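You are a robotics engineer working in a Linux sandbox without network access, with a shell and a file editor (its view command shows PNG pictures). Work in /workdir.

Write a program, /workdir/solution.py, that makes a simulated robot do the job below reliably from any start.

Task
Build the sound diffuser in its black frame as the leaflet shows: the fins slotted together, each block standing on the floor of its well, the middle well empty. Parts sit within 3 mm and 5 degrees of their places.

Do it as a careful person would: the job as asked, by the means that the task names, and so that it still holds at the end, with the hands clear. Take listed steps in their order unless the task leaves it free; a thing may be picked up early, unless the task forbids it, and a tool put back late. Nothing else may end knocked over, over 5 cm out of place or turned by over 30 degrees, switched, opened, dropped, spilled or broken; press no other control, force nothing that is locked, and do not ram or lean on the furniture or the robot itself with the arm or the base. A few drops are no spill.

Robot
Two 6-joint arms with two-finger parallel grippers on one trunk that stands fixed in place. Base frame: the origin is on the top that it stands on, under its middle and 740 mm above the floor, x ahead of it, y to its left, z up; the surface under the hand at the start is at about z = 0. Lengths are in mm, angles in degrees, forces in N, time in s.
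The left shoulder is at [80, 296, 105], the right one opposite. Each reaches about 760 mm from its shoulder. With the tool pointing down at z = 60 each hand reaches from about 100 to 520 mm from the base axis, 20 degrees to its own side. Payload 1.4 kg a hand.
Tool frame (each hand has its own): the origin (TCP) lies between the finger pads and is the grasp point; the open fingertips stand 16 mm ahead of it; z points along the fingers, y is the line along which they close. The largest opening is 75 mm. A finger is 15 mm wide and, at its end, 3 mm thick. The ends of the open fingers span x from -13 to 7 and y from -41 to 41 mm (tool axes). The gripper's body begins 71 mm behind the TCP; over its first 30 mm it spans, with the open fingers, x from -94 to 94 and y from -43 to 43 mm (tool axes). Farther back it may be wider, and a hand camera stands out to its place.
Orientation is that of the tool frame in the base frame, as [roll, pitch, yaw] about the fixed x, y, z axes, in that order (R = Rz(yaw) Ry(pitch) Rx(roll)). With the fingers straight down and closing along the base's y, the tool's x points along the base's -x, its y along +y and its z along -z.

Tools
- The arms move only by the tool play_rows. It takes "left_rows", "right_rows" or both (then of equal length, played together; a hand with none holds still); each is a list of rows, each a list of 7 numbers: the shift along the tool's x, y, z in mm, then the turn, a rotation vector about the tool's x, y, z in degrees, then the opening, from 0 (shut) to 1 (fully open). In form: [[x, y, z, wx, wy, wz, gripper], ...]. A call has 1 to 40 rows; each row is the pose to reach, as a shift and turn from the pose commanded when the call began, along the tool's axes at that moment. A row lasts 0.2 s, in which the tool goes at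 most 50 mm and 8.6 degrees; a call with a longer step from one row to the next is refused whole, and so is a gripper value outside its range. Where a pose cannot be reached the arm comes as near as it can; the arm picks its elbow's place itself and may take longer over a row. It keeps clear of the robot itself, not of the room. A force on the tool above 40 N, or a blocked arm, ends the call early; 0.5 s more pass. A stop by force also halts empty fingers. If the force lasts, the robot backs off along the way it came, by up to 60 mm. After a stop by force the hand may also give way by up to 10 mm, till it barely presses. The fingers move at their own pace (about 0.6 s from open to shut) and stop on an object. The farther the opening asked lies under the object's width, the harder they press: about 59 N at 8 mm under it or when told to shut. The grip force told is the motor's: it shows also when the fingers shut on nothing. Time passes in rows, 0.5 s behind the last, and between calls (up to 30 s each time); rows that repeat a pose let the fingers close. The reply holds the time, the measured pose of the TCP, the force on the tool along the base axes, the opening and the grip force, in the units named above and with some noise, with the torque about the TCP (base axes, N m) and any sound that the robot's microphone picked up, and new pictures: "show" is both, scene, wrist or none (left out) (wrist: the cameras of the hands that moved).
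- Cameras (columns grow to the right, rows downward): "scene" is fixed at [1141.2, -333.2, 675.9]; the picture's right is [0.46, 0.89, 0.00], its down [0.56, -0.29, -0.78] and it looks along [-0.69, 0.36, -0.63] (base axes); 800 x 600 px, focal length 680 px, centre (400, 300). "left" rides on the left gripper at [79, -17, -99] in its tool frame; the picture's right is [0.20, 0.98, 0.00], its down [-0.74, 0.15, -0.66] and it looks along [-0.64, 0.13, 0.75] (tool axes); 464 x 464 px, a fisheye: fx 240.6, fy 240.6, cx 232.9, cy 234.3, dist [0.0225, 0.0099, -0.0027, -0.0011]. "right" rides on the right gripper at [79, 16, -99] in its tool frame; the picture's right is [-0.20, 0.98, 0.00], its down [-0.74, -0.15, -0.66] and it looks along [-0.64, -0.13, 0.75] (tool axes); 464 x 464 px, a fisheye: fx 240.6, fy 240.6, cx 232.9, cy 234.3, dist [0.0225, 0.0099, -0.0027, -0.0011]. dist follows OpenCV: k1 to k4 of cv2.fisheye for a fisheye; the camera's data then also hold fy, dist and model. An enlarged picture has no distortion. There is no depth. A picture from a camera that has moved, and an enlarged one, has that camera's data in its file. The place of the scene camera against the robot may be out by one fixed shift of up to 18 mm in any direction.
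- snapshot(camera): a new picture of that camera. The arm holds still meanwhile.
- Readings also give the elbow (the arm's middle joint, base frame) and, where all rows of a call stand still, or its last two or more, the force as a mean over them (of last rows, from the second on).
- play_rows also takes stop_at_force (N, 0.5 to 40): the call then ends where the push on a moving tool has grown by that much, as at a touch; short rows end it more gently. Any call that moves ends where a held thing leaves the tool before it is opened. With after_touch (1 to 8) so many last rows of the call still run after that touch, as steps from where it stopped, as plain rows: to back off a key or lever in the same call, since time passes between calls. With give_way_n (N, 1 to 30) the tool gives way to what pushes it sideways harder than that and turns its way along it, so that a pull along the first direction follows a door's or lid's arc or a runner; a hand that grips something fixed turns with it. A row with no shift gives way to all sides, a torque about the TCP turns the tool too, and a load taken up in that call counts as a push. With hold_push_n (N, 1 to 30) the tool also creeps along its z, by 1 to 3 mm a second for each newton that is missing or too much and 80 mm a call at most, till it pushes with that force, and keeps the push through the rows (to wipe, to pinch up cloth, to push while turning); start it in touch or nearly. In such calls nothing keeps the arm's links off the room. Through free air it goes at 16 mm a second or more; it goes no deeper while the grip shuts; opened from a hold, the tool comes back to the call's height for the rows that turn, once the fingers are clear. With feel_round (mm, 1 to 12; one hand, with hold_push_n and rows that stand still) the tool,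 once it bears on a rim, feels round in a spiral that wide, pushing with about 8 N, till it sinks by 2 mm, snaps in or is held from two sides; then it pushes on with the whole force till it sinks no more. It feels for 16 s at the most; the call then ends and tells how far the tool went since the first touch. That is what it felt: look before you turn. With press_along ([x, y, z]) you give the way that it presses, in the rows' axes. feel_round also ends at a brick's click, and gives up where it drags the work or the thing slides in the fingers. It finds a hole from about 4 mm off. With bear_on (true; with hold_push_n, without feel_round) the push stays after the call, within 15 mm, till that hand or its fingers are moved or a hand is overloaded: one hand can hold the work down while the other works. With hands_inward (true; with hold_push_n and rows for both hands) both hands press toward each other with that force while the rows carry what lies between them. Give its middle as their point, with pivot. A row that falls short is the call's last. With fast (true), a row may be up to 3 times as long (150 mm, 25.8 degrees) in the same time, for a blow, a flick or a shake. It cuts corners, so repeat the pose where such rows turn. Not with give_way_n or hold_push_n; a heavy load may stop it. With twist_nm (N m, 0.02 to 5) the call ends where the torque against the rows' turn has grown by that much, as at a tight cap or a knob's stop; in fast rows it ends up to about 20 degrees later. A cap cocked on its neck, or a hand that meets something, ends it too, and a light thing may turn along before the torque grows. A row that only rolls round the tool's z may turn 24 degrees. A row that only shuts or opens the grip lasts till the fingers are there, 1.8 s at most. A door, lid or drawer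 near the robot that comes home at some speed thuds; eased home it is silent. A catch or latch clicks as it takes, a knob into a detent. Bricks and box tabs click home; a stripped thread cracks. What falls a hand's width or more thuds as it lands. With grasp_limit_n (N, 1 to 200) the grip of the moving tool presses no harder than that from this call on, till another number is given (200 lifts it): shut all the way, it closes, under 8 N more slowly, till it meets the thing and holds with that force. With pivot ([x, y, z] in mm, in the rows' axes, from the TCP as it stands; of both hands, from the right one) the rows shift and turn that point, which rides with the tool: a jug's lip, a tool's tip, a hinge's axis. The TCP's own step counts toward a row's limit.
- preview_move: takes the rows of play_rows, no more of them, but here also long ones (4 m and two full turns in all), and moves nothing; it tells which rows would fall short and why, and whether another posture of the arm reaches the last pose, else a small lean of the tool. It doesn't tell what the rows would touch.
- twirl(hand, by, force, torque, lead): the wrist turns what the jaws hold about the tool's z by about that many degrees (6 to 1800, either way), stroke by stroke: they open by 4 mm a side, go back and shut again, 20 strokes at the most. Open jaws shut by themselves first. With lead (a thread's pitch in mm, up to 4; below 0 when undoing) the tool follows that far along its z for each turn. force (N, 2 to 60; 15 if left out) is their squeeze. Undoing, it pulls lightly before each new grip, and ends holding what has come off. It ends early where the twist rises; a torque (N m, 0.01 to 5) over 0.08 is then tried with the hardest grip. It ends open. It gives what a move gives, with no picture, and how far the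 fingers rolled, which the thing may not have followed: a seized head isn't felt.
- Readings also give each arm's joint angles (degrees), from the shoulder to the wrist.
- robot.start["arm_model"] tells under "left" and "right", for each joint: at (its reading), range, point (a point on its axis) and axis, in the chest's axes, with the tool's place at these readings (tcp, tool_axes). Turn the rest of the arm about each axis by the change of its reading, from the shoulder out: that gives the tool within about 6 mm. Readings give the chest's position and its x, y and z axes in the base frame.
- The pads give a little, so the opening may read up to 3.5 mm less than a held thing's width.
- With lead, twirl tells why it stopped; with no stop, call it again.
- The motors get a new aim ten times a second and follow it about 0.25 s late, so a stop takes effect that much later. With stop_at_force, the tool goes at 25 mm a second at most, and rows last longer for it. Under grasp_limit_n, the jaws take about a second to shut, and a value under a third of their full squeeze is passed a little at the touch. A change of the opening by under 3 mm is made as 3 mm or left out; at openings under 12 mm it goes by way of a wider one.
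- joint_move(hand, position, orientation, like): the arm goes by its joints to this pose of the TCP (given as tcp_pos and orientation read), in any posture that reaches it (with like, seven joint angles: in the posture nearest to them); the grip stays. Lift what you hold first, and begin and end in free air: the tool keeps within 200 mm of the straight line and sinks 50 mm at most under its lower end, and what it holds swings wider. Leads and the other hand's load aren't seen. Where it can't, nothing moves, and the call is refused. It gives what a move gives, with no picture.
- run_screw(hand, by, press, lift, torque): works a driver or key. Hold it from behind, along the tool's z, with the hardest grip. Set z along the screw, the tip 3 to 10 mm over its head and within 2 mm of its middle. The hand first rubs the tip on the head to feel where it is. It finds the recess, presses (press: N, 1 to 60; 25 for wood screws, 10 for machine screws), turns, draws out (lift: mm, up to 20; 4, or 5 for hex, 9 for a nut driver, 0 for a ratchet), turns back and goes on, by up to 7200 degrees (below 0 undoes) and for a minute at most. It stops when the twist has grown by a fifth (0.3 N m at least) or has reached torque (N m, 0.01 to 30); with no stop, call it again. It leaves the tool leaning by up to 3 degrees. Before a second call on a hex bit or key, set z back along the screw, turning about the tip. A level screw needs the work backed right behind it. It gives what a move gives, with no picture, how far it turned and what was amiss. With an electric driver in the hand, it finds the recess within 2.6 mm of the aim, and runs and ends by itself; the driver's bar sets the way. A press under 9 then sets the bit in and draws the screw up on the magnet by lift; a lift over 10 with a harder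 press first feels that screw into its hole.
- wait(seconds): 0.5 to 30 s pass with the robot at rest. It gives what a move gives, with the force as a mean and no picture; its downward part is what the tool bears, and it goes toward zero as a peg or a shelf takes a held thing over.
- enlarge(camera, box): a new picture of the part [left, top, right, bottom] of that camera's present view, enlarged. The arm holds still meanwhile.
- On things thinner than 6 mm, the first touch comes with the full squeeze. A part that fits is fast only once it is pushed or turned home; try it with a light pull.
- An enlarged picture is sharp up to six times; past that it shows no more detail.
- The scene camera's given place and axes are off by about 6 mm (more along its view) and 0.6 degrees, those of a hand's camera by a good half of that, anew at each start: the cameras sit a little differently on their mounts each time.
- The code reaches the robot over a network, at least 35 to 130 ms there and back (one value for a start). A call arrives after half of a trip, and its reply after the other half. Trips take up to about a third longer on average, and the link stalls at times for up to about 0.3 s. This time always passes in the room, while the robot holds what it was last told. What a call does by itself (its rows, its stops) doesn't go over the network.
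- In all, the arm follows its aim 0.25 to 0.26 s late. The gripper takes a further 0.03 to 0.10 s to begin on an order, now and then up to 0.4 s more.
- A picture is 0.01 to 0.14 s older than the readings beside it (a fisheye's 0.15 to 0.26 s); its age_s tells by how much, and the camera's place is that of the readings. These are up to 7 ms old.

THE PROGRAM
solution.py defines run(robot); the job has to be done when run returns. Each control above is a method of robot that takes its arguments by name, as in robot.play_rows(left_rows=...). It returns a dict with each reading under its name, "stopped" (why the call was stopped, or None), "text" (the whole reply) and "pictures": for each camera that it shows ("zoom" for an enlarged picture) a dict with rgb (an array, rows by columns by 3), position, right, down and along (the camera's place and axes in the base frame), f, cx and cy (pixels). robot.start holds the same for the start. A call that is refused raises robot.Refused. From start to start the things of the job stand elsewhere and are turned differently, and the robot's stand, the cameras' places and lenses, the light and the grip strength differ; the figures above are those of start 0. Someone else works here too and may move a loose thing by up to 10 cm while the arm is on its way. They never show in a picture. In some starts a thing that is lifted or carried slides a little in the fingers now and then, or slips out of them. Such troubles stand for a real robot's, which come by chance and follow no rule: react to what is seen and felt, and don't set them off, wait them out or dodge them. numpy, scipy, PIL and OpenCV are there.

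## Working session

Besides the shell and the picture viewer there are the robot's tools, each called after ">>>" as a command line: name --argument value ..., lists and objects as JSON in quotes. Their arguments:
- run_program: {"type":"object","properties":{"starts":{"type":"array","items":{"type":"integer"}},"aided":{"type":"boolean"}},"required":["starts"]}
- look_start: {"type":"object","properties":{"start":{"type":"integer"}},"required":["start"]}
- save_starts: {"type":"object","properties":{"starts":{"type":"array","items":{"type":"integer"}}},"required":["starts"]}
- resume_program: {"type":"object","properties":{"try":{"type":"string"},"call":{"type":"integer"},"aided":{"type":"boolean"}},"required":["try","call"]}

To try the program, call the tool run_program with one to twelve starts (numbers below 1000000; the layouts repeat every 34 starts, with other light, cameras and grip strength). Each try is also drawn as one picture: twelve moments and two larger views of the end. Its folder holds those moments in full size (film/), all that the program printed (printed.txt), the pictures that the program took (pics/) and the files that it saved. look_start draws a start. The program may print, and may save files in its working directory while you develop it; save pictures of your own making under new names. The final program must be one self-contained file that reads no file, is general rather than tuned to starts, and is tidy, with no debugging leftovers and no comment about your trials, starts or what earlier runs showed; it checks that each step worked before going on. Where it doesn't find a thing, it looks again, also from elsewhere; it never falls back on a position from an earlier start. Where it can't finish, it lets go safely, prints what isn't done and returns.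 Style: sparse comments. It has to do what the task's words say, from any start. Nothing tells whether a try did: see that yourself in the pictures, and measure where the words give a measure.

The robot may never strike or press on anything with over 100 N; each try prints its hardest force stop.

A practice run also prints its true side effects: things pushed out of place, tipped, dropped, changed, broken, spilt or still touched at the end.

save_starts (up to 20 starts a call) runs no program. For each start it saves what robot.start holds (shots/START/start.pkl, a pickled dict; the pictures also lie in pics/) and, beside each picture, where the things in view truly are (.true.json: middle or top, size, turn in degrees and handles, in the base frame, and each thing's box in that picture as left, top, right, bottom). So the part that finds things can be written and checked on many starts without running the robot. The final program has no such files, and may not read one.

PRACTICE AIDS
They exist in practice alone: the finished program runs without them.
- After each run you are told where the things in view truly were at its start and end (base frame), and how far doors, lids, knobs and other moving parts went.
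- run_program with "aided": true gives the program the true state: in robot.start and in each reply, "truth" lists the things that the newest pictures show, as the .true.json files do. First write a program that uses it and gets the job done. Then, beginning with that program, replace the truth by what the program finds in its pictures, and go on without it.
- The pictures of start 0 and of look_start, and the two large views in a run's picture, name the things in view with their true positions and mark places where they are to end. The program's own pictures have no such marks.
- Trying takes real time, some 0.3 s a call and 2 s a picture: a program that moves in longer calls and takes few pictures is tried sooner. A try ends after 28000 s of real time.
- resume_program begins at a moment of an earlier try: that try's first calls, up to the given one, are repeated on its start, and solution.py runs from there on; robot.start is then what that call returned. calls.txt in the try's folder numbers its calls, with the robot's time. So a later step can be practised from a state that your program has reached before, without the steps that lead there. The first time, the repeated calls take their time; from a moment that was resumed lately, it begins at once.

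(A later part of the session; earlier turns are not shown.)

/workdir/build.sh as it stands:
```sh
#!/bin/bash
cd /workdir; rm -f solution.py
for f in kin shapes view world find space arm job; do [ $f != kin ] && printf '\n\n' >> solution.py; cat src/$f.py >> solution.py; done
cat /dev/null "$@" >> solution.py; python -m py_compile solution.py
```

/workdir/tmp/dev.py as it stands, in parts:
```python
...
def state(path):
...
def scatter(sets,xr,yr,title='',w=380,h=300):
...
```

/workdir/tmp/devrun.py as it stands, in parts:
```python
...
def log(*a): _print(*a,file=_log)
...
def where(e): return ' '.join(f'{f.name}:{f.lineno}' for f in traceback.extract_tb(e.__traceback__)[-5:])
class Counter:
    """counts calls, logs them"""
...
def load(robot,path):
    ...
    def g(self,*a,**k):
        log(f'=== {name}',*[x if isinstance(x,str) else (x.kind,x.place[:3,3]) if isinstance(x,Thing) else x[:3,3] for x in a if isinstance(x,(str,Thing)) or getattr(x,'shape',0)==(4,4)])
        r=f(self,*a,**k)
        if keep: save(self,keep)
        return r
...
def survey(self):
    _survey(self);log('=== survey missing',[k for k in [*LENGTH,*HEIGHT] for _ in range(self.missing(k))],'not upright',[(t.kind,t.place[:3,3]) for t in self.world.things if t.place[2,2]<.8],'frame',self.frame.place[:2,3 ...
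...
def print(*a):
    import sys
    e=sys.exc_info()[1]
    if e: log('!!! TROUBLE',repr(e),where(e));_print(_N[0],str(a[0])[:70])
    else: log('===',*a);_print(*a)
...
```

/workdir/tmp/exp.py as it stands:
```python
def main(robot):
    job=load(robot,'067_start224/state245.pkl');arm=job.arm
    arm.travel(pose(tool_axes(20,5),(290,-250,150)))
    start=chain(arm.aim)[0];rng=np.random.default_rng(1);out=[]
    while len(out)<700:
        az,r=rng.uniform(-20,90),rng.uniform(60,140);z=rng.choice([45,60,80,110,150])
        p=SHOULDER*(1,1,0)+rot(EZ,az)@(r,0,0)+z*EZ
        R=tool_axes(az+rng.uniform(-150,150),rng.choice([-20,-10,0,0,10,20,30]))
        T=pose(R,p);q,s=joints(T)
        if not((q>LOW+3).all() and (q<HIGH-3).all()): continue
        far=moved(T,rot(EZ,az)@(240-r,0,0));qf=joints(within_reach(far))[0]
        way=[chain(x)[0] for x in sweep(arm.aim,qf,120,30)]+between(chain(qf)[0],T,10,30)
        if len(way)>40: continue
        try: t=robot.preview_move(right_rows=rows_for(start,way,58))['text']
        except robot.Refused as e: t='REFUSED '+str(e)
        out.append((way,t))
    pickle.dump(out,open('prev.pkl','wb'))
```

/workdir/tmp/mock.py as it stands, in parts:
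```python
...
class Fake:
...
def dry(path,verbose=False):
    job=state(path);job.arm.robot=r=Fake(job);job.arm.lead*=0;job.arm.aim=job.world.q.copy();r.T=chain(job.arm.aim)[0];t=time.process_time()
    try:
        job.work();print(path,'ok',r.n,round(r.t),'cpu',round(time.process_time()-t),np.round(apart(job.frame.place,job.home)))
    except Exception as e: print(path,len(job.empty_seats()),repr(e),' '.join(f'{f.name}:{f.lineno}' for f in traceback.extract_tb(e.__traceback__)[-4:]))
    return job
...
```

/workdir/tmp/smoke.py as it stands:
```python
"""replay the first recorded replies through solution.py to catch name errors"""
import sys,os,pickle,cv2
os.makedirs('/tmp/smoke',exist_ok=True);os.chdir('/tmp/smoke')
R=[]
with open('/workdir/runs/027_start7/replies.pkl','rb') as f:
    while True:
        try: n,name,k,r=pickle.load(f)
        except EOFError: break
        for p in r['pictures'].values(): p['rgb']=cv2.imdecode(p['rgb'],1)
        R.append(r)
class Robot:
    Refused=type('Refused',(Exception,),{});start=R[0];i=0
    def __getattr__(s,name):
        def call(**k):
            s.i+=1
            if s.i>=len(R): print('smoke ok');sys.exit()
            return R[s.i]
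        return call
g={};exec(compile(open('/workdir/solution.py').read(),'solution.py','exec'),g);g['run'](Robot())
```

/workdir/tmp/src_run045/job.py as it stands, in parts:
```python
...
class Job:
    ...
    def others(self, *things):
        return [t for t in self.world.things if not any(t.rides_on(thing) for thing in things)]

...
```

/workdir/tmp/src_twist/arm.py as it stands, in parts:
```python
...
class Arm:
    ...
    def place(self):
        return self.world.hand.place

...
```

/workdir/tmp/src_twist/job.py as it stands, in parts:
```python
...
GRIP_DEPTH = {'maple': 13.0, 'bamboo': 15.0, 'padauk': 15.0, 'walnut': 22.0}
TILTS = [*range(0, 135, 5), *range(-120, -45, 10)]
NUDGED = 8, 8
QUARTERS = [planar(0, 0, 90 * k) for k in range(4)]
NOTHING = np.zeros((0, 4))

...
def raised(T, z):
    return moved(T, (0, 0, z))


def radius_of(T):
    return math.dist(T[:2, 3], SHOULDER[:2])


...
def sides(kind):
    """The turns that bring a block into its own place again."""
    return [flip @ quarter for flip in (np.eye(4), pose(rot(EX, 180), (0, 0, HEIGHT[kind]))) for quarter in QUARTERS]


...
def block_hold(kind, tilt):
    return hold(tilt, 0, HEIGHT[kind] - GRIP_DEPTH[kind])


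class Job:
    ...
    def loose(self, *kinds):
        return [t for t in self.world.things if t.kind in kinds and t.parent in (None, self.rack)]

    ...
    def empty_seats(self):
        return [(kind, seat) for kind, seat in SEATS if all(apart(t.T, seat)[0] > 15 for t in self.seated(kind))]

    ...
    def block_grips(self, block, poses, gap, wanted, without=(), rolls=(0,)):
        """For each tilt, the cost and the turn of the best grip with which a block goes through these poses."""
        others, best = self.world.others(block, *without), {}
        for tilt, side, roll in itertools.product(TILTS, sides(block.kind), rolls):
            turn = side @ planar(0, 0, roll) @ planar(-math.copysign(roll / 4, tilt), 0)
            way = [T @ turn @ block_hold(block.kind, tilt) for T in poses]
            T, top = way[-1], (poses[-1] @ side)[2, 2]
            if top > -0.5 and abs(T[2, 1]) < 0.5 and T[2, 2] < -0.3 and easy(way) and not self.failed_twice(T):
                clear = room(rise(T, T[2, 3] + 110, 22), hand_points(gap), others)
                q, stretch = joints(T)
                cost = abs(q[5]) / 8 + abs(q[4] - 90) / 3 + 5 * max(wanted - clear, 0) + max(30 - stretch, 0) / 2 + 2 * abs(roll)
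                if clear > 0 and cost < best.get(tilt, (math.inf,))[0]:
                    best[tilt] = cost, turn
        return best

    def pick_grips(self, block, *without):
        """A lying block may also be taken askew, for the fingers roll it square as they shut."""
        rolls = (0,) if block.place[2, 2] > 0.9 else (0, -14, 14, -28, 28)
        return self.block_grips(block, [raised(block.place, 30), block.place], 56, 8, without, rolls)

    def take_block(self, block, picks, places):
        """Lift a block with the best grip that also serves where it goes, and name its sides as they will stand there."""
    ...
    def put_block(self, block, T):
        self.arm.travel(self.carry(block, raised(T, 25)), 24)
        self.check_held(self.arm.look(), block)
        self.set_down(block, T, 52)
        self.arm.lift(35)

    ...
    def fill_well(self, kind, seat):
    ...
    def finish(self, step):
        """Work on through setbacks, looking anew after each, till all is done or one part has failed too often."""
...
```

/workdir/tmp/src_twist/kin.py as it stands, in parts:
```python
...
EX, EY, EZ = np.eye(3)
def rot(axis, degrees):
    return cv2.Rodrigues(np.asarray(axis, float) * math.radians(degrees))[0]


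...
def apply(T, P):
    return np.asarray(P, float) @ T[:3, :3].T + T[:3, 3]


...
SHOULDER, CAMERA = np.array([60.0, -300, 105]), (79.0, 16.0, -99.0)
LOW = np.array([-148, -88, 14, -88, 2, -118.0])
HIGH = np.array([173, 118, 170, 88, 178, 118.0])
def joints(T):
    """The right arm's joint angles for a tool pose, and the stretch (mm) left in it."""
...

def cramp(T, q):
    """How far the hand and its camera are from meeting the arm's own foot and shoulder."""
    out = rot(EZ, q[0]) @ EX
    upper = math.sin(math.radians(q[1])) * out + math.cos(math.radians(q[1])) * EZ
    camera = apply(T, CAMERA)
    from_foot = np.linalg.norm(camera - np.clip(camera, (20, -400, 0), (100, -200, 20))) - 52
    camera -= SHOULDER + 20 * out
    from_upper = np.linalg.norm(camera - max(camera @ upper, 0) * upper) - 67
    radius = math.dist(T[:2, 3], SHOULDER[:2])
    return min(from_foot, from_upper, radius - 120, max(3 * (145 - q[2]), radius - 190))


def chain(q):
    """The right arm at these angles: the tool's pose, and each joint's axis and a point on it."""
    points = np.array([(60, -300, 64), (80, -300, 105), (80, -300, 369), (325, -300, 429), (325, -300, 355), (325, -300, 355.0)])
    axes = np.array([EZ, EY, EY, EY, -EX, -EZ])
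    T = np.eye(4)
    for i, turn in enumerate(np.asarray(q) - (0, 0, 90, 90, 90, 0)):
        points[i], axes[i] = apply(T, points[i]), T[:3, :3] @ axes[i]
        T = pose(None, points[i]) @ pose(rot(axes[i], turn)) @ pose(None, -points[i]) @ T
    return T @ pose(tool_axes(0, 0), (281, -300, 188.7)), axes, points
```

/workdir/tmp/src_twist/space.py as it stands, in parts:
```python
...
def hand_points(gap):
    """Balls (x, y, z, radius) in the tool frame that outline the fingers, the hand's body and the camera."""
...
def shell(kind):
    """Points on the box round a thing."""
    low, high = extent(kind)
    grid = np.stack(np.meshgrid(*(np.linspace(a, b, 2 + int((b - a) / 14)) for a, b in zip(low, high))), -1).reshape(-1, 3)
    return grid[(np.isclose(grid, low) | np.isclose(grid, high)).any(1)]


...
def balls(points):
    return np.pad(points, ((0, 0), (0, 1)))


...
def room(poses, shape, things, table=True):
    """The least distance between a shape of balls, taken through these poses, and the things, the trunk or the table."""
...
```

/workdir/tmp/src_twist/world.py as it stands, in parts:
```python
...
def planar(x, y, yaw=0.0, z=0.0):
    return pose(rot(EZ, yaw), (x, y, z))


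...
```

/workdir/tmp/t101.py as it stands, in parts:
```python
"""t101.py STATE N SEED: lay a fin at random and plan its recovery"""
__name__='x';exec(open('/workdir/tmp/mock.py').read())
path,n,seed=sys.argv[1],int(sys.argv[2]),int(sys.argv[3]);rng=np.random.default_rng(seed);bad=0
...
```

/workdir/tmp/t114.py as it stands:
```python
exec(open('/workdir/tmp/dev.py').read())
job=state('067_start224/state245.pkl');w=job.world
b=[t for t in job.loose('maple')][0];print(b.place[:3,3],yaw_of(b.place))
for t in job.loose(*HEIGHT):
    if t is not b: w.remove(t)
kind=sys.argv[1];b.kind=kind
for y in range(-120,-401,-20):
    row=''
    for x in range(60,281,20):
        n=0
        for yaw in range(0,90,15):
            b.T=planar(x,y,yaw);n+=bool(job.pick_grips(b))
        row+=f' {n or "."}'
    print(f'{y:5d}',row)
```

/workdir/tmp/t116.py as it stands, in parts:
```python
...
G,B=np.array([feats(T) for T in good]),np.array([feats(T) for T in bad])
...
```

View /workdir/tmp/a.jpg

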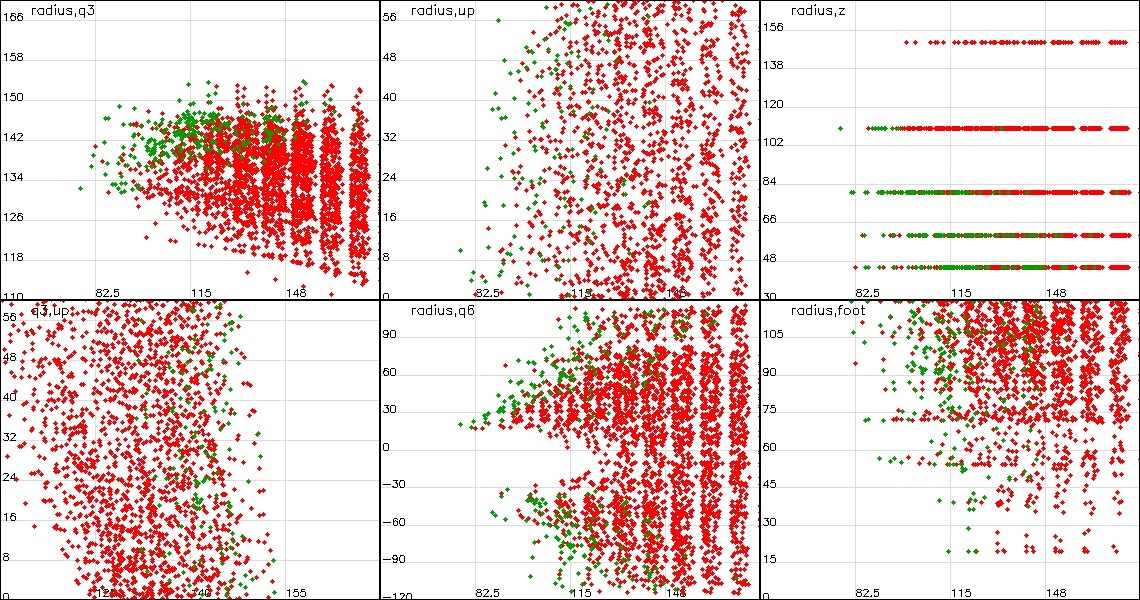

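```bash
cd /workdir && cat > tmp/t117.py <<'E'
__name__='x';exec(open('/workdir/tmp/t116.py').read())
from scipy.optimize import differential_evolution
keepB=(B[:,1]>-2);bad2=[T for T,k in zip(bad,keepB) if k]
good2=[T for T,g in zip(good,G) if g[2]<165]
def prep(L):
    T=np.array(L);q=np.array([joints(t)[0] for t in L]);return T,q
TG,QG=prep(good2);TB,QB=prep(bad2);print(len(TG),len(TB))
def seg(P,A,Bv):
    d=Bv-A;t=np.clip(((P-A)*d).sum(-1)/(d*d).sum(-1),0,1);return np.linalg.norm(P-A-t[...,None]*d,axis=-1)
H=hand_points(58);H=H[np.abs(H[:,0]-79)>1]
def F(T,Q):
    P=np.einsum('nij,kj->nki',T[:,:3,:3],H[:,:3])+T[:,None,:3,3]
    out=np.stack([np.cos(np.radians(Q[:,0])),np.sin(np.radians(Q[:,0])),0*Q[:,0]],1)
    up=np.sin(np.radians(Q[:,1]))[:,None]*out+np.cos(np.radians(Q[:,1]))[:,None]*EZ
    J=SHOULDER+20*out
    col=seg(P,SHOULDER*(1,1,0),SHOULDER)-H[:,3];upper=seg(P,J[:,None],(J+264*up)[:,None])-H[:,3]
    foot=np.linalg.norm(P-np.clip(P,(20,-400,0),(100,-200,20)),axis=-1)-H[:,3]
    return np.stack([col.min(1),upper.min(1),foot.min(1),Q[:,2]],1),col.argmin(1),upper.argmin(1),foot.argmin(1)
FG,*_=F(TG,QG);FB,a,b,c=F(TB,QB)
print('good min',np.percentile(FG,[0,.3,1,3],axis=0).round(0));print('bad',np.percentile(FB,[5,25,50,75,95],axis=0).round(0))
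ims=[scatter([(FG[:,i],FG[:,j]),(FB[:,i],FB[:,j])],xr,yr,t) for i,j,xr,yr,t in ((0,1,(20,140),(20,140),'col,upper'),(0,2,(20,140),(0,120),'col,foot'),(1,2,(20,140),(0,120),'upper,foot'))]
cv2.imwrite('tmp/a.jpg',np.hstack(ims))
E
python tmp/t117.py
```

```text
2584 269
good min [[ 47.  42.   8. 111.]
 [ 59.  45.  10. 116.]
 [ 64.  47.  14. 118.]
 [ 67.  49.  22. 121.]]
bad [[ 56.  38.   9. 135.]
 [ 59.  41.  24. 141.]
 [ 62.  44.  43. 143.]
 [ 68.  49.  53. 146.]
 [ 89.  71.  78. 149.]]
```

View /workdir/tmp/a.jpg

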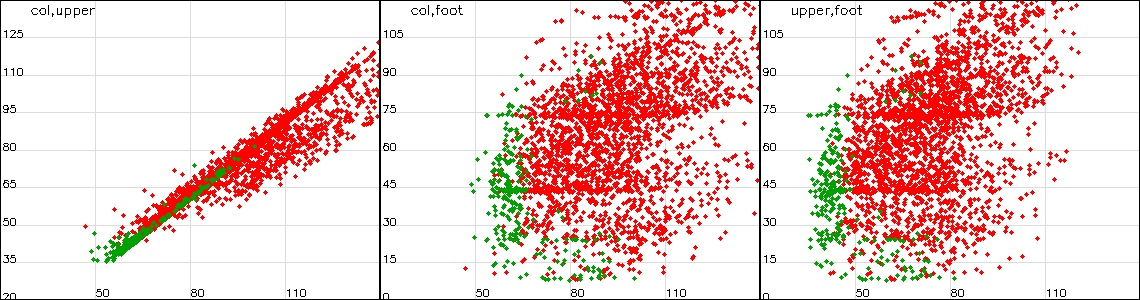

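```bash
cd /workdir && cat >> tmp/t117.py <<'E'
m=(FB[:,1]>49)&(FB[:,2]>29)
print(m.sum())
for T,q,f in zip(TB[m],QB[m],FB[m]): print(T[:3,3].round(),round(radius_of(T)),q.round(),f.round(),'cam',apply(T,CAMERA).round())
E
python tmp/t117.py | tail -25
```

```text
good min [[ 47.  42.   8. 111.]
 [ 59.  45.  10. 116.]
 [ 64.  47.  14. 118.]
 [ 67.  49.  22. 121.]]
bad [[ 56.  38.   9. 135.]
 [ 59.  41.  24. 141.]
 [ 62.  44.  43. 143.]
 [ 68.  49.  53. 146.]
 [ 89.  71.  78. 149.]]
15
[  61. -136.   45.] 164 [ 64. -31. 148.  61.  80. 103.] [ 77.  58.  35. 148.] cam [ 24. -85. 156.]
[ 116. -160.   60.] 151 [  84.  -32.  142.   70.   90. -112.] [ 69.  51.  32. 142.] cam [ 197. -154.  159.]
[ 261. -295.   80.] 201 [ -0. -35. 141.  44.  86.  -7.] [ 90.  72. 125. 141.] cam [ 142. -294.  126.]
[  63. -117.   60.] 183 [ 89. -29. 141.  48.  92.   5.] [ 88.  71.  82. 141.] cam [  36. -223.  126.]
[ 72. -70. 110.] 230 [ 97.  -6. 114.  72.  90. -66.] [188. 163. 123. 114.] cam [ 143. -108.  209.]
[ 256. -350.   45.] 202 [-18. -33. 148.  36.  82. -14.] [ 83.  63.  92. 148.] cam [ 138. -330.   91.]
[ 216. -170.   45.] 203 [ 40. -34. 149.  35.  91.   1.] [ 85.  65.  83. 149.] cam [ 114. -231.   91.]
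[  70. -149.   60.] 151 [ 58. -32. 145.  67.  80.  92.] [ 78.  58.  33. 145.] cam [  28. -102.  171.]
[ 220. -193.   45.] 193 [ 33. -25. 142.  44.  85. -15.] [ 90.  71.  95. 142.] cam [ 136. -263.  111.]
[ 145. -195.   80.] 135 [ 83. -36. 142.  75. 100. -87.] [ 68.  49.  58. 142.] cam [ 202. -221.  191.]
[ 118. -116.   45.] 192 [ 75. -37. 150.  37.  95.   8.] [ 79.  60.  79. 150.] cam [  54. -217.   91.]
[ 153. -120.   45.] 202 [ 58. -32. 148.  37.  78. -21.] [ 87.  68.  82. 148.] cam [ 119. -234.   91.]
[ 107. -103.   45.] 202 [ 73. -33. 149.  36.  83. -12.] [ 83.  63.  80. 149.] cam [  85. -220.   91.]
[ 220. -178.   60.] 201 [ 39. -35. 146.  39.  93.   5.] [ 87.  68.  97. 146.] cam [ 112. -229.  106.]
[ 250. -306.   80.] 190 [  0. -38. 142.  46.  94.   8.] [ 85.  68. 123. 142.] cam [ 136. -273.  126.]
```

```bash
cd /workdir && cat > tmp/t118.py <<'E'
import io,contextlib
with contextlib.redirect_stdout(io.StringIO()): exec(open('/workdir/tmp/t117.py').read())
_,ga,gb,gc=F(TG,QG)
import collections
m=FG[:,2]<28
print('good near foot',sorted(collections.Counter((tuple(H[i,[0,2]].round()),int(f//5*5)) for i,f in zip(gc[m],FG[m,2])).items()))
m=(FB[:,1]>49)&(FB[:,2]<40)
print('bad near foot',sorted(collections.Counter((tuple(H[i,[0,2]].round()),int(f//5*5)) for i,f in zip(c[m],FB[m,2])).items()))
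E
python tmp/t118.py | sed 's/np.float64//g; s/\.0//g; s/[()]//g'
```

```text
good near foot [-13, 5, 20, 2, -13, 5, 25, 1, -9, 11, 15, 2, -9, 11, 20, 2, -9, 11, 25, 5, -5, 16, 5, 1, -5, 16, 10, 4, -5, 16, 15, 7, -5, 16, 20, 14, -5, 16, 25, 10, 0, 16, 10, 2, 0, 16, 15, 1, 0, 16, 20, 2, 0, 16, 25, 2, 6, 11, 20, 1, 6, 11, 25, 2, 6, 16, 5, 4, 6, 16, 10, 17, 6, 16, 15, 22, 6, 16, 20, 35, 6, 16, 25, 29]
bad near foot [-13, 5, 35, 1, -9, 11, 15, 3, -5, 16, 5, 7, -5, 16, 10, 3, -5, 16, 15, 4, -5, 16, 20, 6, -5, 16, 30, 2, 0, 16, 5, 2, 0, 16, 20, 2, 6, 16, 5, 8, 6, 16, 10, 5, 6, 16, 15, 5, 6, 16, 20, 5, 6, 16, 25, 2]
```

```bash
cd /workdir && python - <<'E'
s=open('src/kin.py').read()
i,j=s.index('def cramp'),s.index('def chain')
s=s[:i]+s[j:]
open('src/kin.py','w').write(s)
s=open('src/space.py').read()
s+='''

def cramp(T, q):
    """How far the hand is from meeting the arm's own foot and upper arm."""
    out = rot(EZ, q[0]) @ EX
    upper = math.sin(math.radians(q[1])) * out + math.cos(math.radians(q[1])) * EZ
    shape = hand_points(58)
    P = apply(T, shape[:, :3])
    from_foot = np.linalg.norm(P - np.clip(P, (20, -400, 0), (100, -200, 20)), axis=1) - np.where(shape[:, 3], 34, 24)
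    P -= SHOULDER + 20 * out
    from_upper = np.linalg.norm(P - np.outer(np.maximum(P @ upper, 0), upper), axis=1) - 48.5
    return (np.minimum(from_foot, from_upper) - shape[:, 3]).min()
'''
open('src/space.py','w').write(s)
E
time python tmp/t114.py maple; python tmp/t114.py walnut
```

```text
[ 188.48 -276.85    0.  ] 57.04324128719726
 -120  6 6 6 6 6 6 6 6 6 6 6 6
 -140  3 3 4 6 6 6 6 6 6 6 6 6
 -160  . . . 2 4 6 6 6 6 6 6 6
 -180  . . . . 3 6 6 6 6 6 6 6
 -200  . . . . 2 6 6 6 6 6 6 6
 -220  . . . . . 3 6 6 6 6 6 6
 -240  . . . . . 1 6 6 6 6 6 6
 -260  . . . . . 1 3 6 6 6 6 6
 -280  . . . . . . 2 6 6 6 6 6
 -300  . . . . . . 1 6 6 6 6 6
 -320  . . . . . . 3 6 6 6 6 6
 -340  . . . . . . 3 6 6 6 6 6
 -360  . . . . . . 6 6 6 6 6 6
 -380  . . . . . 2 6 6 6 6 6 6
 -400  . . . . 1 5 6 6 6 6 6 6
[ 188.48 -276.85    0.  ] 57.04324128719726
 -120  6 6 6 6 6 6 6 6 6 6 6 6
 -140  6 6 6 6 6 6 6 6 6 6 6 6
 -160  5 4 5 6 6 6 6 6 6 6 6 6
 -180  2 3 3 4 5 6 6 6 6 6 6 6
 -200  . . . 2 4 5 6 6 6 6 6 6
 -220  . . . . 1 3 5 6 6 6 6 6
 -240  . . . . . 2 4 6 6 6 6 6
 -260  . . . . . . 4 5 6 6 6 6
 -280  . . . . . . 3 4 6 6 6 6
 -300  . . . . . . 2 5 6 6 6 6
 -320  . . . . . . 3 4 6 6 6 6
 -340  . . . . . . 3 5 6 6 6 6
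 -360  . . . . . 2 4 6 6 6 6 6
 -380  . . . . 1 4 5 6 6 6 6 6
 -400  . . . 2 3 5 6 6 6 6 6 6
real	1m2.576s
user	1m2.749s
sys	0m0.016s
```

```bash
cd /workdir && cat > tmp/t119.py <<'E'
exec(open('/workdir/tmp/dev.py').read())
def best(kind,T,tilts,rolls):
    b=-99
    for tilt,q,roll in itertools.product(tilts,QUARTERS,rolls):
        G=T@q@planar(0,0,roll)@block_hold(kind,tilt);m=99
        for P in (G,raised(G,30)):
            j=joints(P)[0]
            m=min(m,cramp(P,j) if (j>LOW+6).all() and (j<HIGH-6).all() else -99)
        b=max(b,m)
    return b
kind=sys.argv[1]
for y in range(-140,-341,-25):
    rows=[]
    for tilts,rolls in (((0,5,10,15,20,30),(0,)),((0,10,20),(0,14,-14,28,-28)),((-30,-20,-10,0,10,20),(0,)),((-30,-20,-10,0,10,20),(0,14,-14,28,-28))):
        rows.append(' '.join(f'{max(min(best(kind,planar(x,y,yaw),tilts,rolls) for yaw in range(0,90,18)),-9):3.0f}' for x in range(80,201,20)))
    print(f'{y:5d}',' | '.join(rows))
E
time python tmp/t119.py maple
```

```text
 -140   9   9  12  21  33  47  63 |  17  19  24  37  45  62  72 |  16  17  23  32  40  48  63 |  24  27  30  38  51  62  73
 -165  -7  -6  -2   6  20  35  53 |  -3  -1  11  20  39  48  67 |  -1  -0   7  15  26  37  53 |   6  10  17  28  39  54  67
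 -190  -8  -7  -6   3  14  31  47 |  -7  -5   2  17  28  45  57 |  -7  -7  -2   7  18  31  50 |  -7   0   8  19  31  47  60
 -215  -9  -9  -9  -4   9  27  43 |  -9  -9  -5   6  21  31  49 |  -9  -9  -8   2  13  28  45 |  -7  -6  -1  11  28  38  57
 -240  -9  -9  -9  -9  -4  15  31 |  -9  -9  -9  -1   4  24  38 |  -9  -9  -9  -9   7  24  36 |  -9  -9  -4   5  20  36  51
 -265  -9  -9  -9  -9  -9   5  24 |  -9  -9  -9  -9   2  10  30 |  -9  -9  -9  -9  -6  12  32 |  -9  -9  -9  -1  11  30  49
 -290  -9  -9  -9  -9  -9   0  20 |  -9  -9  -9  -9  -5  14  26 |  -9  -9  -9  -9  -7  10  28 |  -9  -9  -9  -9  10  24  43
 -315  -9  -9  -9  -9  -9   1  20 |  -9  -9  -9  -9  -7  10  28 |  -9  -9  -9  -9  -4  12  30 |  -9  -9  -9  -9  10  28  44
 -340  -9  -9  -9  -9  -9   7  25 |  -9  -9  -9  -9  -4  11  30 |  -9  -9  -9  -9  -2  13  32 |  -9  -9  -9  -5   9  27  47
real	0m11.439s
user	0m11.553s
sys	0m0.052s
```

```bash
cd /workdir && python - <<'E'
s=open('src/space.py').read()
s=s.replace("np.where(shape[:, 3], 34, 24)","np.where(shape[:, 3], 34, 20)")
open('src/space.py','w').write(s)
s=open('src/job.py').read()
s=s.replace('''        others, best = self.world.others(block, *without), {}
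        for tilt, side, roll in itertools.product(TILTS, sides(block.kind), rolls):
            turn = side @ planar(0, 0, roll) @ planar(-math.copysign(roll / 4, tilt), 0)
''','''        others, best = self.world.others(block, *without), {}
        tilts = TILTS + INWARD * (radius_of(block.place) < CRAMPED)
        for tilt, side, roll in itertools.product(tilts, sides(block.kind), rolls):
            turn = side @ planar(0, 0, roll) @ planar(-math.copysign(roll / 4, tilt) * (abs(tilt) > 45), 0)
''')
s=s.replace('''        """A lying block may also be taken askew, for the fingers roll it square as they shut."""
        rolls = (0,) if block.place[2, 2] > 0.9 else (0, -14, 14, -28, 28)
''','''        """A block that lies or is close to the shoulder may also be taken askew, for the fingers turn it square as they shut."""
        rolls = (0,) if block.place[2, 2] > 0.9 and radius_of(block.place) > CRAMPED else (0, -14, 14, -28, 28)
''')
s=s.replace('''TILTS = [*range(0, 135, 5), *range(-120, -45, 10)]
''','''TILTS = [*range(0, 135, 5), *range(-120, -45, 10)]
# Within this distance of the shoulder the fingers may also lean toward the camera's side.
CRAMPED, INWARD = 165, [-10, -20, -30]
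''')
open('src/job.py','w').write(s)
E
cat > tmp/t120.py <<'E'
__name__='x';exec(open('/workdir/tmp/mock.py').read())
rng=np.random.default_rng(int(sys.argv[1]))
for n in range(int(sys.argv[2])):
    job=state('067_start224/state245.pkl');job.arm.robot=r=Fake(job);job.arm.lead*=0;job.arm.aim=job.world.q.copy();r.T=chain(job.arm.aim)[0]
    b=job.loose('maple')[0];kind,seat=job.empty_seats()[0]
    while True:
        az,rad=rng.uniform(-30,90),rng.uniform(95,170);p=SHOULDER+rot(EZ,az)@(rad,0,0);b.T=planar(*p[:2],rng.uniform(0,90))
        if (p[0]>128 or p[1]>-172) and room([b.T],balls(shell('maple')),job.world.others(b),False)>3: break
    used=[];tb=Job.take_block
    def take(self,block,picks,places):
        t=min(picks.keys()&places.keys(),key=lambda t:picks[t][0]+places[t][0]+abs(t-10)/2);used.append((t,round(picks[t][0])));tb(self,block,picks,places)
    Job.take_block=take;t=time.process_time()
    try: job.fill_well(kind,seat);res='ok'
    except Exception as e: res=repr(e)+' '.join(f'{f.name}:{f.lineno}' for f in traceback.extract_tb(e.__traceback__)[-3:])
    Job.take_block=tb;print(p[:2].round(),round(rad),used,res,round(time.process_time()-t))
E
python tmp/t120.py 0 24
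```

```text
[ 139. -217.] 115 [(0, 4)] ok 1
[ 198. -373.] 156 [(5, 9)] ok 1
[ 170. -198.] 150 [(5, 11)] ok 1
[ 218. -325.] 160 [(10, 5)] ok 1
[ 186. -287.] 127 [(-30, 12)] ok 1
[ 200. -338.] 145 [(5, 9)] ok 1
[ 149. -214.] 124 [(5, 6)] ok 1
[  66. -154.] 146 [(10, 8), (-10, 30), (10, 0)] ok 5
[ 135. -201.] 124 [(10, 7)] ok 1
[ 134. -188.] 134 [(5, 4)] ok 1
[ 202. -223.] 162 [(10, 6)] ok 1
[ 194. -269.] 138 [(5, 9)] ok 1
[ 150. -221.] 120 [(10, 62)] ok 1
[ 208. -354.] 157 [(5, 12)] ok 1
[ 221. -304.] 161 [(5, 11)] ok 1
[ 165. -281.] 106 [(-30, 7)] ok 1
[ 164. -265.] 110 [(0, 59)] ok 1
[ 150. -225.] 117 [(-20, 9)] ok 1
[ 225. -317.] 166 [(10, 6)] ok 1
[ 196. -342.] 142 [(5, 10)] ok 1
[ 214. -235.] 167 [(5, 9)] ok 0
[ 192. -249.] 142 [(5, 9)] ok 1
[  74. -171.] 130 [] Trouble('a maple block is out of reach')<module>:13 fill_well:447 dig_out:466 7
[ 177. -233.] 135 [(10, 8)] ok 1
```

```bash
cd /workdir && cat > tmp/exp.py <<'E'


def main(robot):
    global CRAMPED
    job=load(robot,'067_start224/state245.pkl');rng=np.random.default_rng(3)
    fw=Job.fill_well;n=[0];bg=Job.block_grips;force=[None]
    def grips(self,block,poses,gap,wanted,without=(),rolls=(0,)):
        if force[0] and len(rolls)>1 and radius_of(block.place)<165: rolls=force[0]
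        return bg(self,block,poses,gap,wanted,without,rolls)
    Job.block_grips=grips;tb=Job.take_block
    def take(self,block,picks,places):
        t=min(picks.keys()&places.keys(),key=lambda t:picks[t][0]+places[t][0]+abs(t-10)/2);log('=== take',block.place[:2,3],round(radius_of(block.place)),'tilt',t,'cost',round(picks[t][0]));tb(self,block,picks,places)
    Job.take_block=take
    def fill(self,kind,seat):
        global CRAMPED
        n[0]+=1
        if n[0]>8: raise RuntimeError('enough')
        if n[0]>1 and all(radius_of(b.place)>165 for b in self.loose(kind)):
            b=min(self.loose(kind),key=lambda b:radius_of(b.place));CRAMPED=999;force[0]=None
            spots=sorted((planar(*(SHOULDER+rot(EZ,rng.uniform(-20,55))@(rng.uniform(100,130),0,0))[:2],rng.uniform(0,90)) for _ in range(40)),key=radius_of)
            picks=bg(self,b,[raised(b.place,30),b.place],56,8)
            for T in spots:
                places=bg(self,b,[raised(T,25),T],52,6)
                if picks.keys()&places.keys(): self.take_block(b,picks,places);self.put_block(b,T);break
            CRAMPED=165;self.survey();force[0]=[None,(14,-14),(28,-28)][n[0]%3]
        fw(self,kind,seat)
    Job.fill_well=fill
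    job.finish(job.survey)
E
./build.sh tmp/devrun.py tmp/exp.py; python tmp/smoke.py; tail -3 /tmp/smoke/log.txt | cut -c1-200
```

```text
249 END
!!! END KeyError('right') survey:1891 survey:1191 sight:1171 look:1827 look:1011
!!! TROUBLE KeyError('right') survey:1891 survey:1191 sight:1171 look:1827 look:1011
real 0.07047796249389648 cpu 0.603121058
```

>>> resume_program --try "067_start224" --call 285 --aided true

```text
start 224: the program ran to its end; ended at 832 s after 121 calls; force stops 0; side effects: none; picture: runs/069_start224/film.png
truly, at the start (base frame, mm): diffuser frame middle [502.0, -65.0, 18.0], turned -7.0 degrees; long fin middle [760.0, 37.0, 22.0], turned 0.0 degrees; long fin middle [760.0, 75.0, 22.0], turned 0.0 degrees; short fin middle [760.0, -115.0, 22.0], turned 0.0 degrees; short fin middle [760.0, -77.0, 22.0], turned 0.0 degrees; short fin middle [760.0, -39.0, 22.0], turned 0.0 degrees; short fin middle [760.0, -1.0, 22.0], turned 0.0 degrees; maple diffuser block middle [417.0, -214.0, 25.0], turned -2.0 degrees; maple diffuser block middle [276.0, -229.0, 25.0], turned -27.0 degrees; maple diffuser block middle [186.0, -147.0, 25.0], turned -15.0 degrees; maple diffuser block middle [325.0, -21.0, 25.0], turned 19.0 degrees; bamboo diffuser block middle [259.0, -51.0, 34.0], turned -4.0 degrees; bamboo diffuser block middle [188.0, -53.0, 34.0], turned 7.0 degrees; bamboo diffuser block middle [114.0, -121.0, 34.0], turned 26.0 degrees; padauk diffuser block middle [362.0, 61.0, 43.0], turned 8.0 degrees; padauk diffuser block middle [256.0, 51.0, 43.0], turned -19.0 degrees
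truly, at the end (base frame, mm): diffuser frame middle [485.0, -218.0, 18.0], turned -11.0 degrees; long fin middle [488.0, -198.0, 35.0], turned -11.0 degrees; long fin middle [481.0, -238.0, 35.0], turned -11.0 degrees; short fin middle [545.0, -229.0, 35.0], turned 79.0 degrees; short fin middle [505.0, -222.0, 35.0], turned 80.0 degrees; short fin middle [465.0, -214.0, 35.0], turned 79.0 degrees; short fin middle [424.0, -206.0, 35.0], turned 79.0 degrees; maple diffuser block middle [437.0, -250.0, 43.0], turned -11.0 degrees; maple diffuser block middle [566.0, -233.0, 43.0], turned -11.0 degrees; maple diffuser block middle [452.0, -170.0, 43.0], turned -11.0 degrees; bamboo diffuser block middle [533.0, -184.0, 52.0], turned -100.0 degrees; padauk diffuser block middle [362.0, 61.0, 43.0], turned 8.0 degrees; padauk diffuser block middle [256.0, 51.0, 43.0], turned -19.0 degrees; padauk diffuser block middle [176.0, 21.0, 43.0], turned 3.0 degrees; walnut diffuser block middle [112.0, 126.0, 52.0], turned 0.0 degrees; walnut diffuser block middle [333.0, 117.0, 52.0], turned 2.0 degrees
316 Setback: a bamboo block is out of reach
326 Setback: a bamboo block is out of reach
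336 Setback: a bamboo block is out of reach
346 Setback: a bamboo block is out of reach
356 Setback: a bamboo block is out of reach
366 END
```

```bash
cd /workdir; grep "=== take\|=== survey\|TROUBLE\|release\|dig_out" runs/069_start224/log.txt | sed 's/array//; s/  */ /g' | cut -c1-150 | head -16
```

```text
=== survey missing [] not upright [] frame [ 481.4 -211.91]
=== take [ 188.36 -276.68] 130 tilt 10 cost 7
=== release ('maple', ([ 434.71, -244.46, 16.67])) [-41. -41. 18.]
=== take [ 108.82 -117.48] 189 tilt -10 cost 5
=== survey missing [] not upright [] frame [ 481.56 -211.83]
=== take [183.52 -48.7 ] 280 tilt 25 cost 10
=== release ('bamboo', ([ 529.68, -178.72, 17.51])) [41. 41. 18.]
=== take [253.79 -45.9 ] 320 tilt 15 cost 7
=== release ('bamboo', ([ 475.11, -251.94, 16.69])) [ 0. -41. 18.]
=== dig_out ('bamboo', ([ 161.16, -284.88, 0. ]))
!!! TROUBLE Trouble('a bamboo block is out of reach') fill:1952 g:1883 fill_well:1460 g:1883 dig_out:1479
=== survey missing [] not upright [] frame [ 481.22 -211.98]
=== dig_out ('bamboo', ([ 161.45, -285.46, 0. ]))
!!! TROUBLE Trouble('a bamboo block is out of reach') fill:1952 g:1883 fill_well:1460 g:1883 dig_out:1479
=== survey missing [] not upright [] frame [ 481.24 -211.91]
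=== dig_out ('bamboo', ([ 161.52, -285.18, 0. ]))
```

```bash
cd /workdir; python - <<'E'
s=open('tmp/exp.py').read()
s=s.replace('''        if force[0] and len(rolls)>1 and radius_of(block.place)<165: rolls=force[0]
        return bg''','''        if force[0] and len(rolls)>1 and radius_of(block.place)<165:
            r=bg(self,block,poses,gap,wanted,without,force[0]);log('=== forced',force[0],sorted(r))
            if r: return r
        return bg''').replace("rng.uniform(100,130)","rng.uniform(112,130)").replace("n[0]>8","n[0]>6").replace("job.finish(job.survey)","job.finish(lambda:None)")
open('tmp/exp.py','w').write(s)
E
./build.sh tmp/devrun.py tmp/exp.py
```

```text
(no output)
```

>>> resume_program --try "067_start224" --call 285 --aided true

```text
start 224: the program ran to its end; ended at 787 s after 105 calls; force stops 0; side effects: none; picture: runs/070_start224/film.png
truly, at the start (base frame, mm): diffuser frame middle [502.0, -65.0, 18.0], turned -7.0 degrees; long fin middle [760.0, 37.0, 22.0], turned 0.0 degrees; long fin middle [760.0, 75.0, 22.0], turned 0.0 degrees; short fin middle [760.0, -115.0, 22.0], turned 0.0 degrees; short fin middle [760.0, -77.0, 22.0], turned 0.0 degrees; short fin middle [760.0, -39.0, 22.0], turned 0.0 degrees; short fin middle [760.0, -1.0, 22.0], turned 0.0 degrees; maple diffuser block middle [417.0, -214.0, 25.0], turned -2.0 degrees; maple diffuser block middle [276.0, -229.0, 25.0], turned -27.0 degrees; maple diffuser block middle [186.0, -147.0, 25.0], turned -15.0 degrees; maple diffuser block middle [325.0, -21.0, 25.0], turned 19.0 degrees; bamboo diffuser block middle [259.0, -51.0, 34.0], turned -4.0 degrees; bamboo diffuser block middle [188.0, -53.0, 34.0], turned 7.0 degrees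; bamboo diffuser block middle [114.0, -121.0, 34.0], turned 26.0 degrees; padauk diffuser block middle [362.0, 61.0, 43.0], turned 8.0 degrees; padauk diffuser block middle [256.0, 51.0, 43.0], turned -19.0 degrees
truly, at the end (base frame, mm): diffuser frame middle [485.0, -218.0, 18.0], turned -11.0 degrees; long fin middle [488.0, -198.0, 35.0], turned -11.0 degrees; long fin middle [481.0, -238.0, 35.0], turned -11.0 degrees; short fin middle [545.0, -229.0, 35.0], turned 79.0 degrees; short fin middle [505.0, -222.0, 35.0], turned 80.0 degrees; short fin middle [465.0, -214.0, 35.0], turned 79.0 degrees; short fin middle [424.0, -206.0, 35.0], turned 79.0 degrees; maple diffuser block middle [437.0, -250.0, 43.0], turned -11.0 degrees; maple diffuser block middle [566.0, -233.0, 43.0], turned -11.0 degrees; maple diffuser block middle [452.0, -170.0, 43.0], turned -11.0 degrees; bamboo diffuser block middle [477.0, -257.0, 52.0], turned -101.0 degrees; bamboo diffuser block middle [533.0, -185.0, 52.0], turned -100.0 degrees; bamboo diffuser block middle [158.0, -237.0, 34.0], turned -24.0 degrees; padauk diffuser block middle [362.0, 61.0, 43.0], turned 8.0 degrees; padauk diffuser block middle [256.0, 51.0, 43.0], turned -19.0 degrees; padauk diffuser block middle [176.0, 21.0, 43.0], turned 3.0 degrees
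312 Setback: the fingers missed
326 Setback: the fingers missed
340 Setback: the fingers missed
350 END
```

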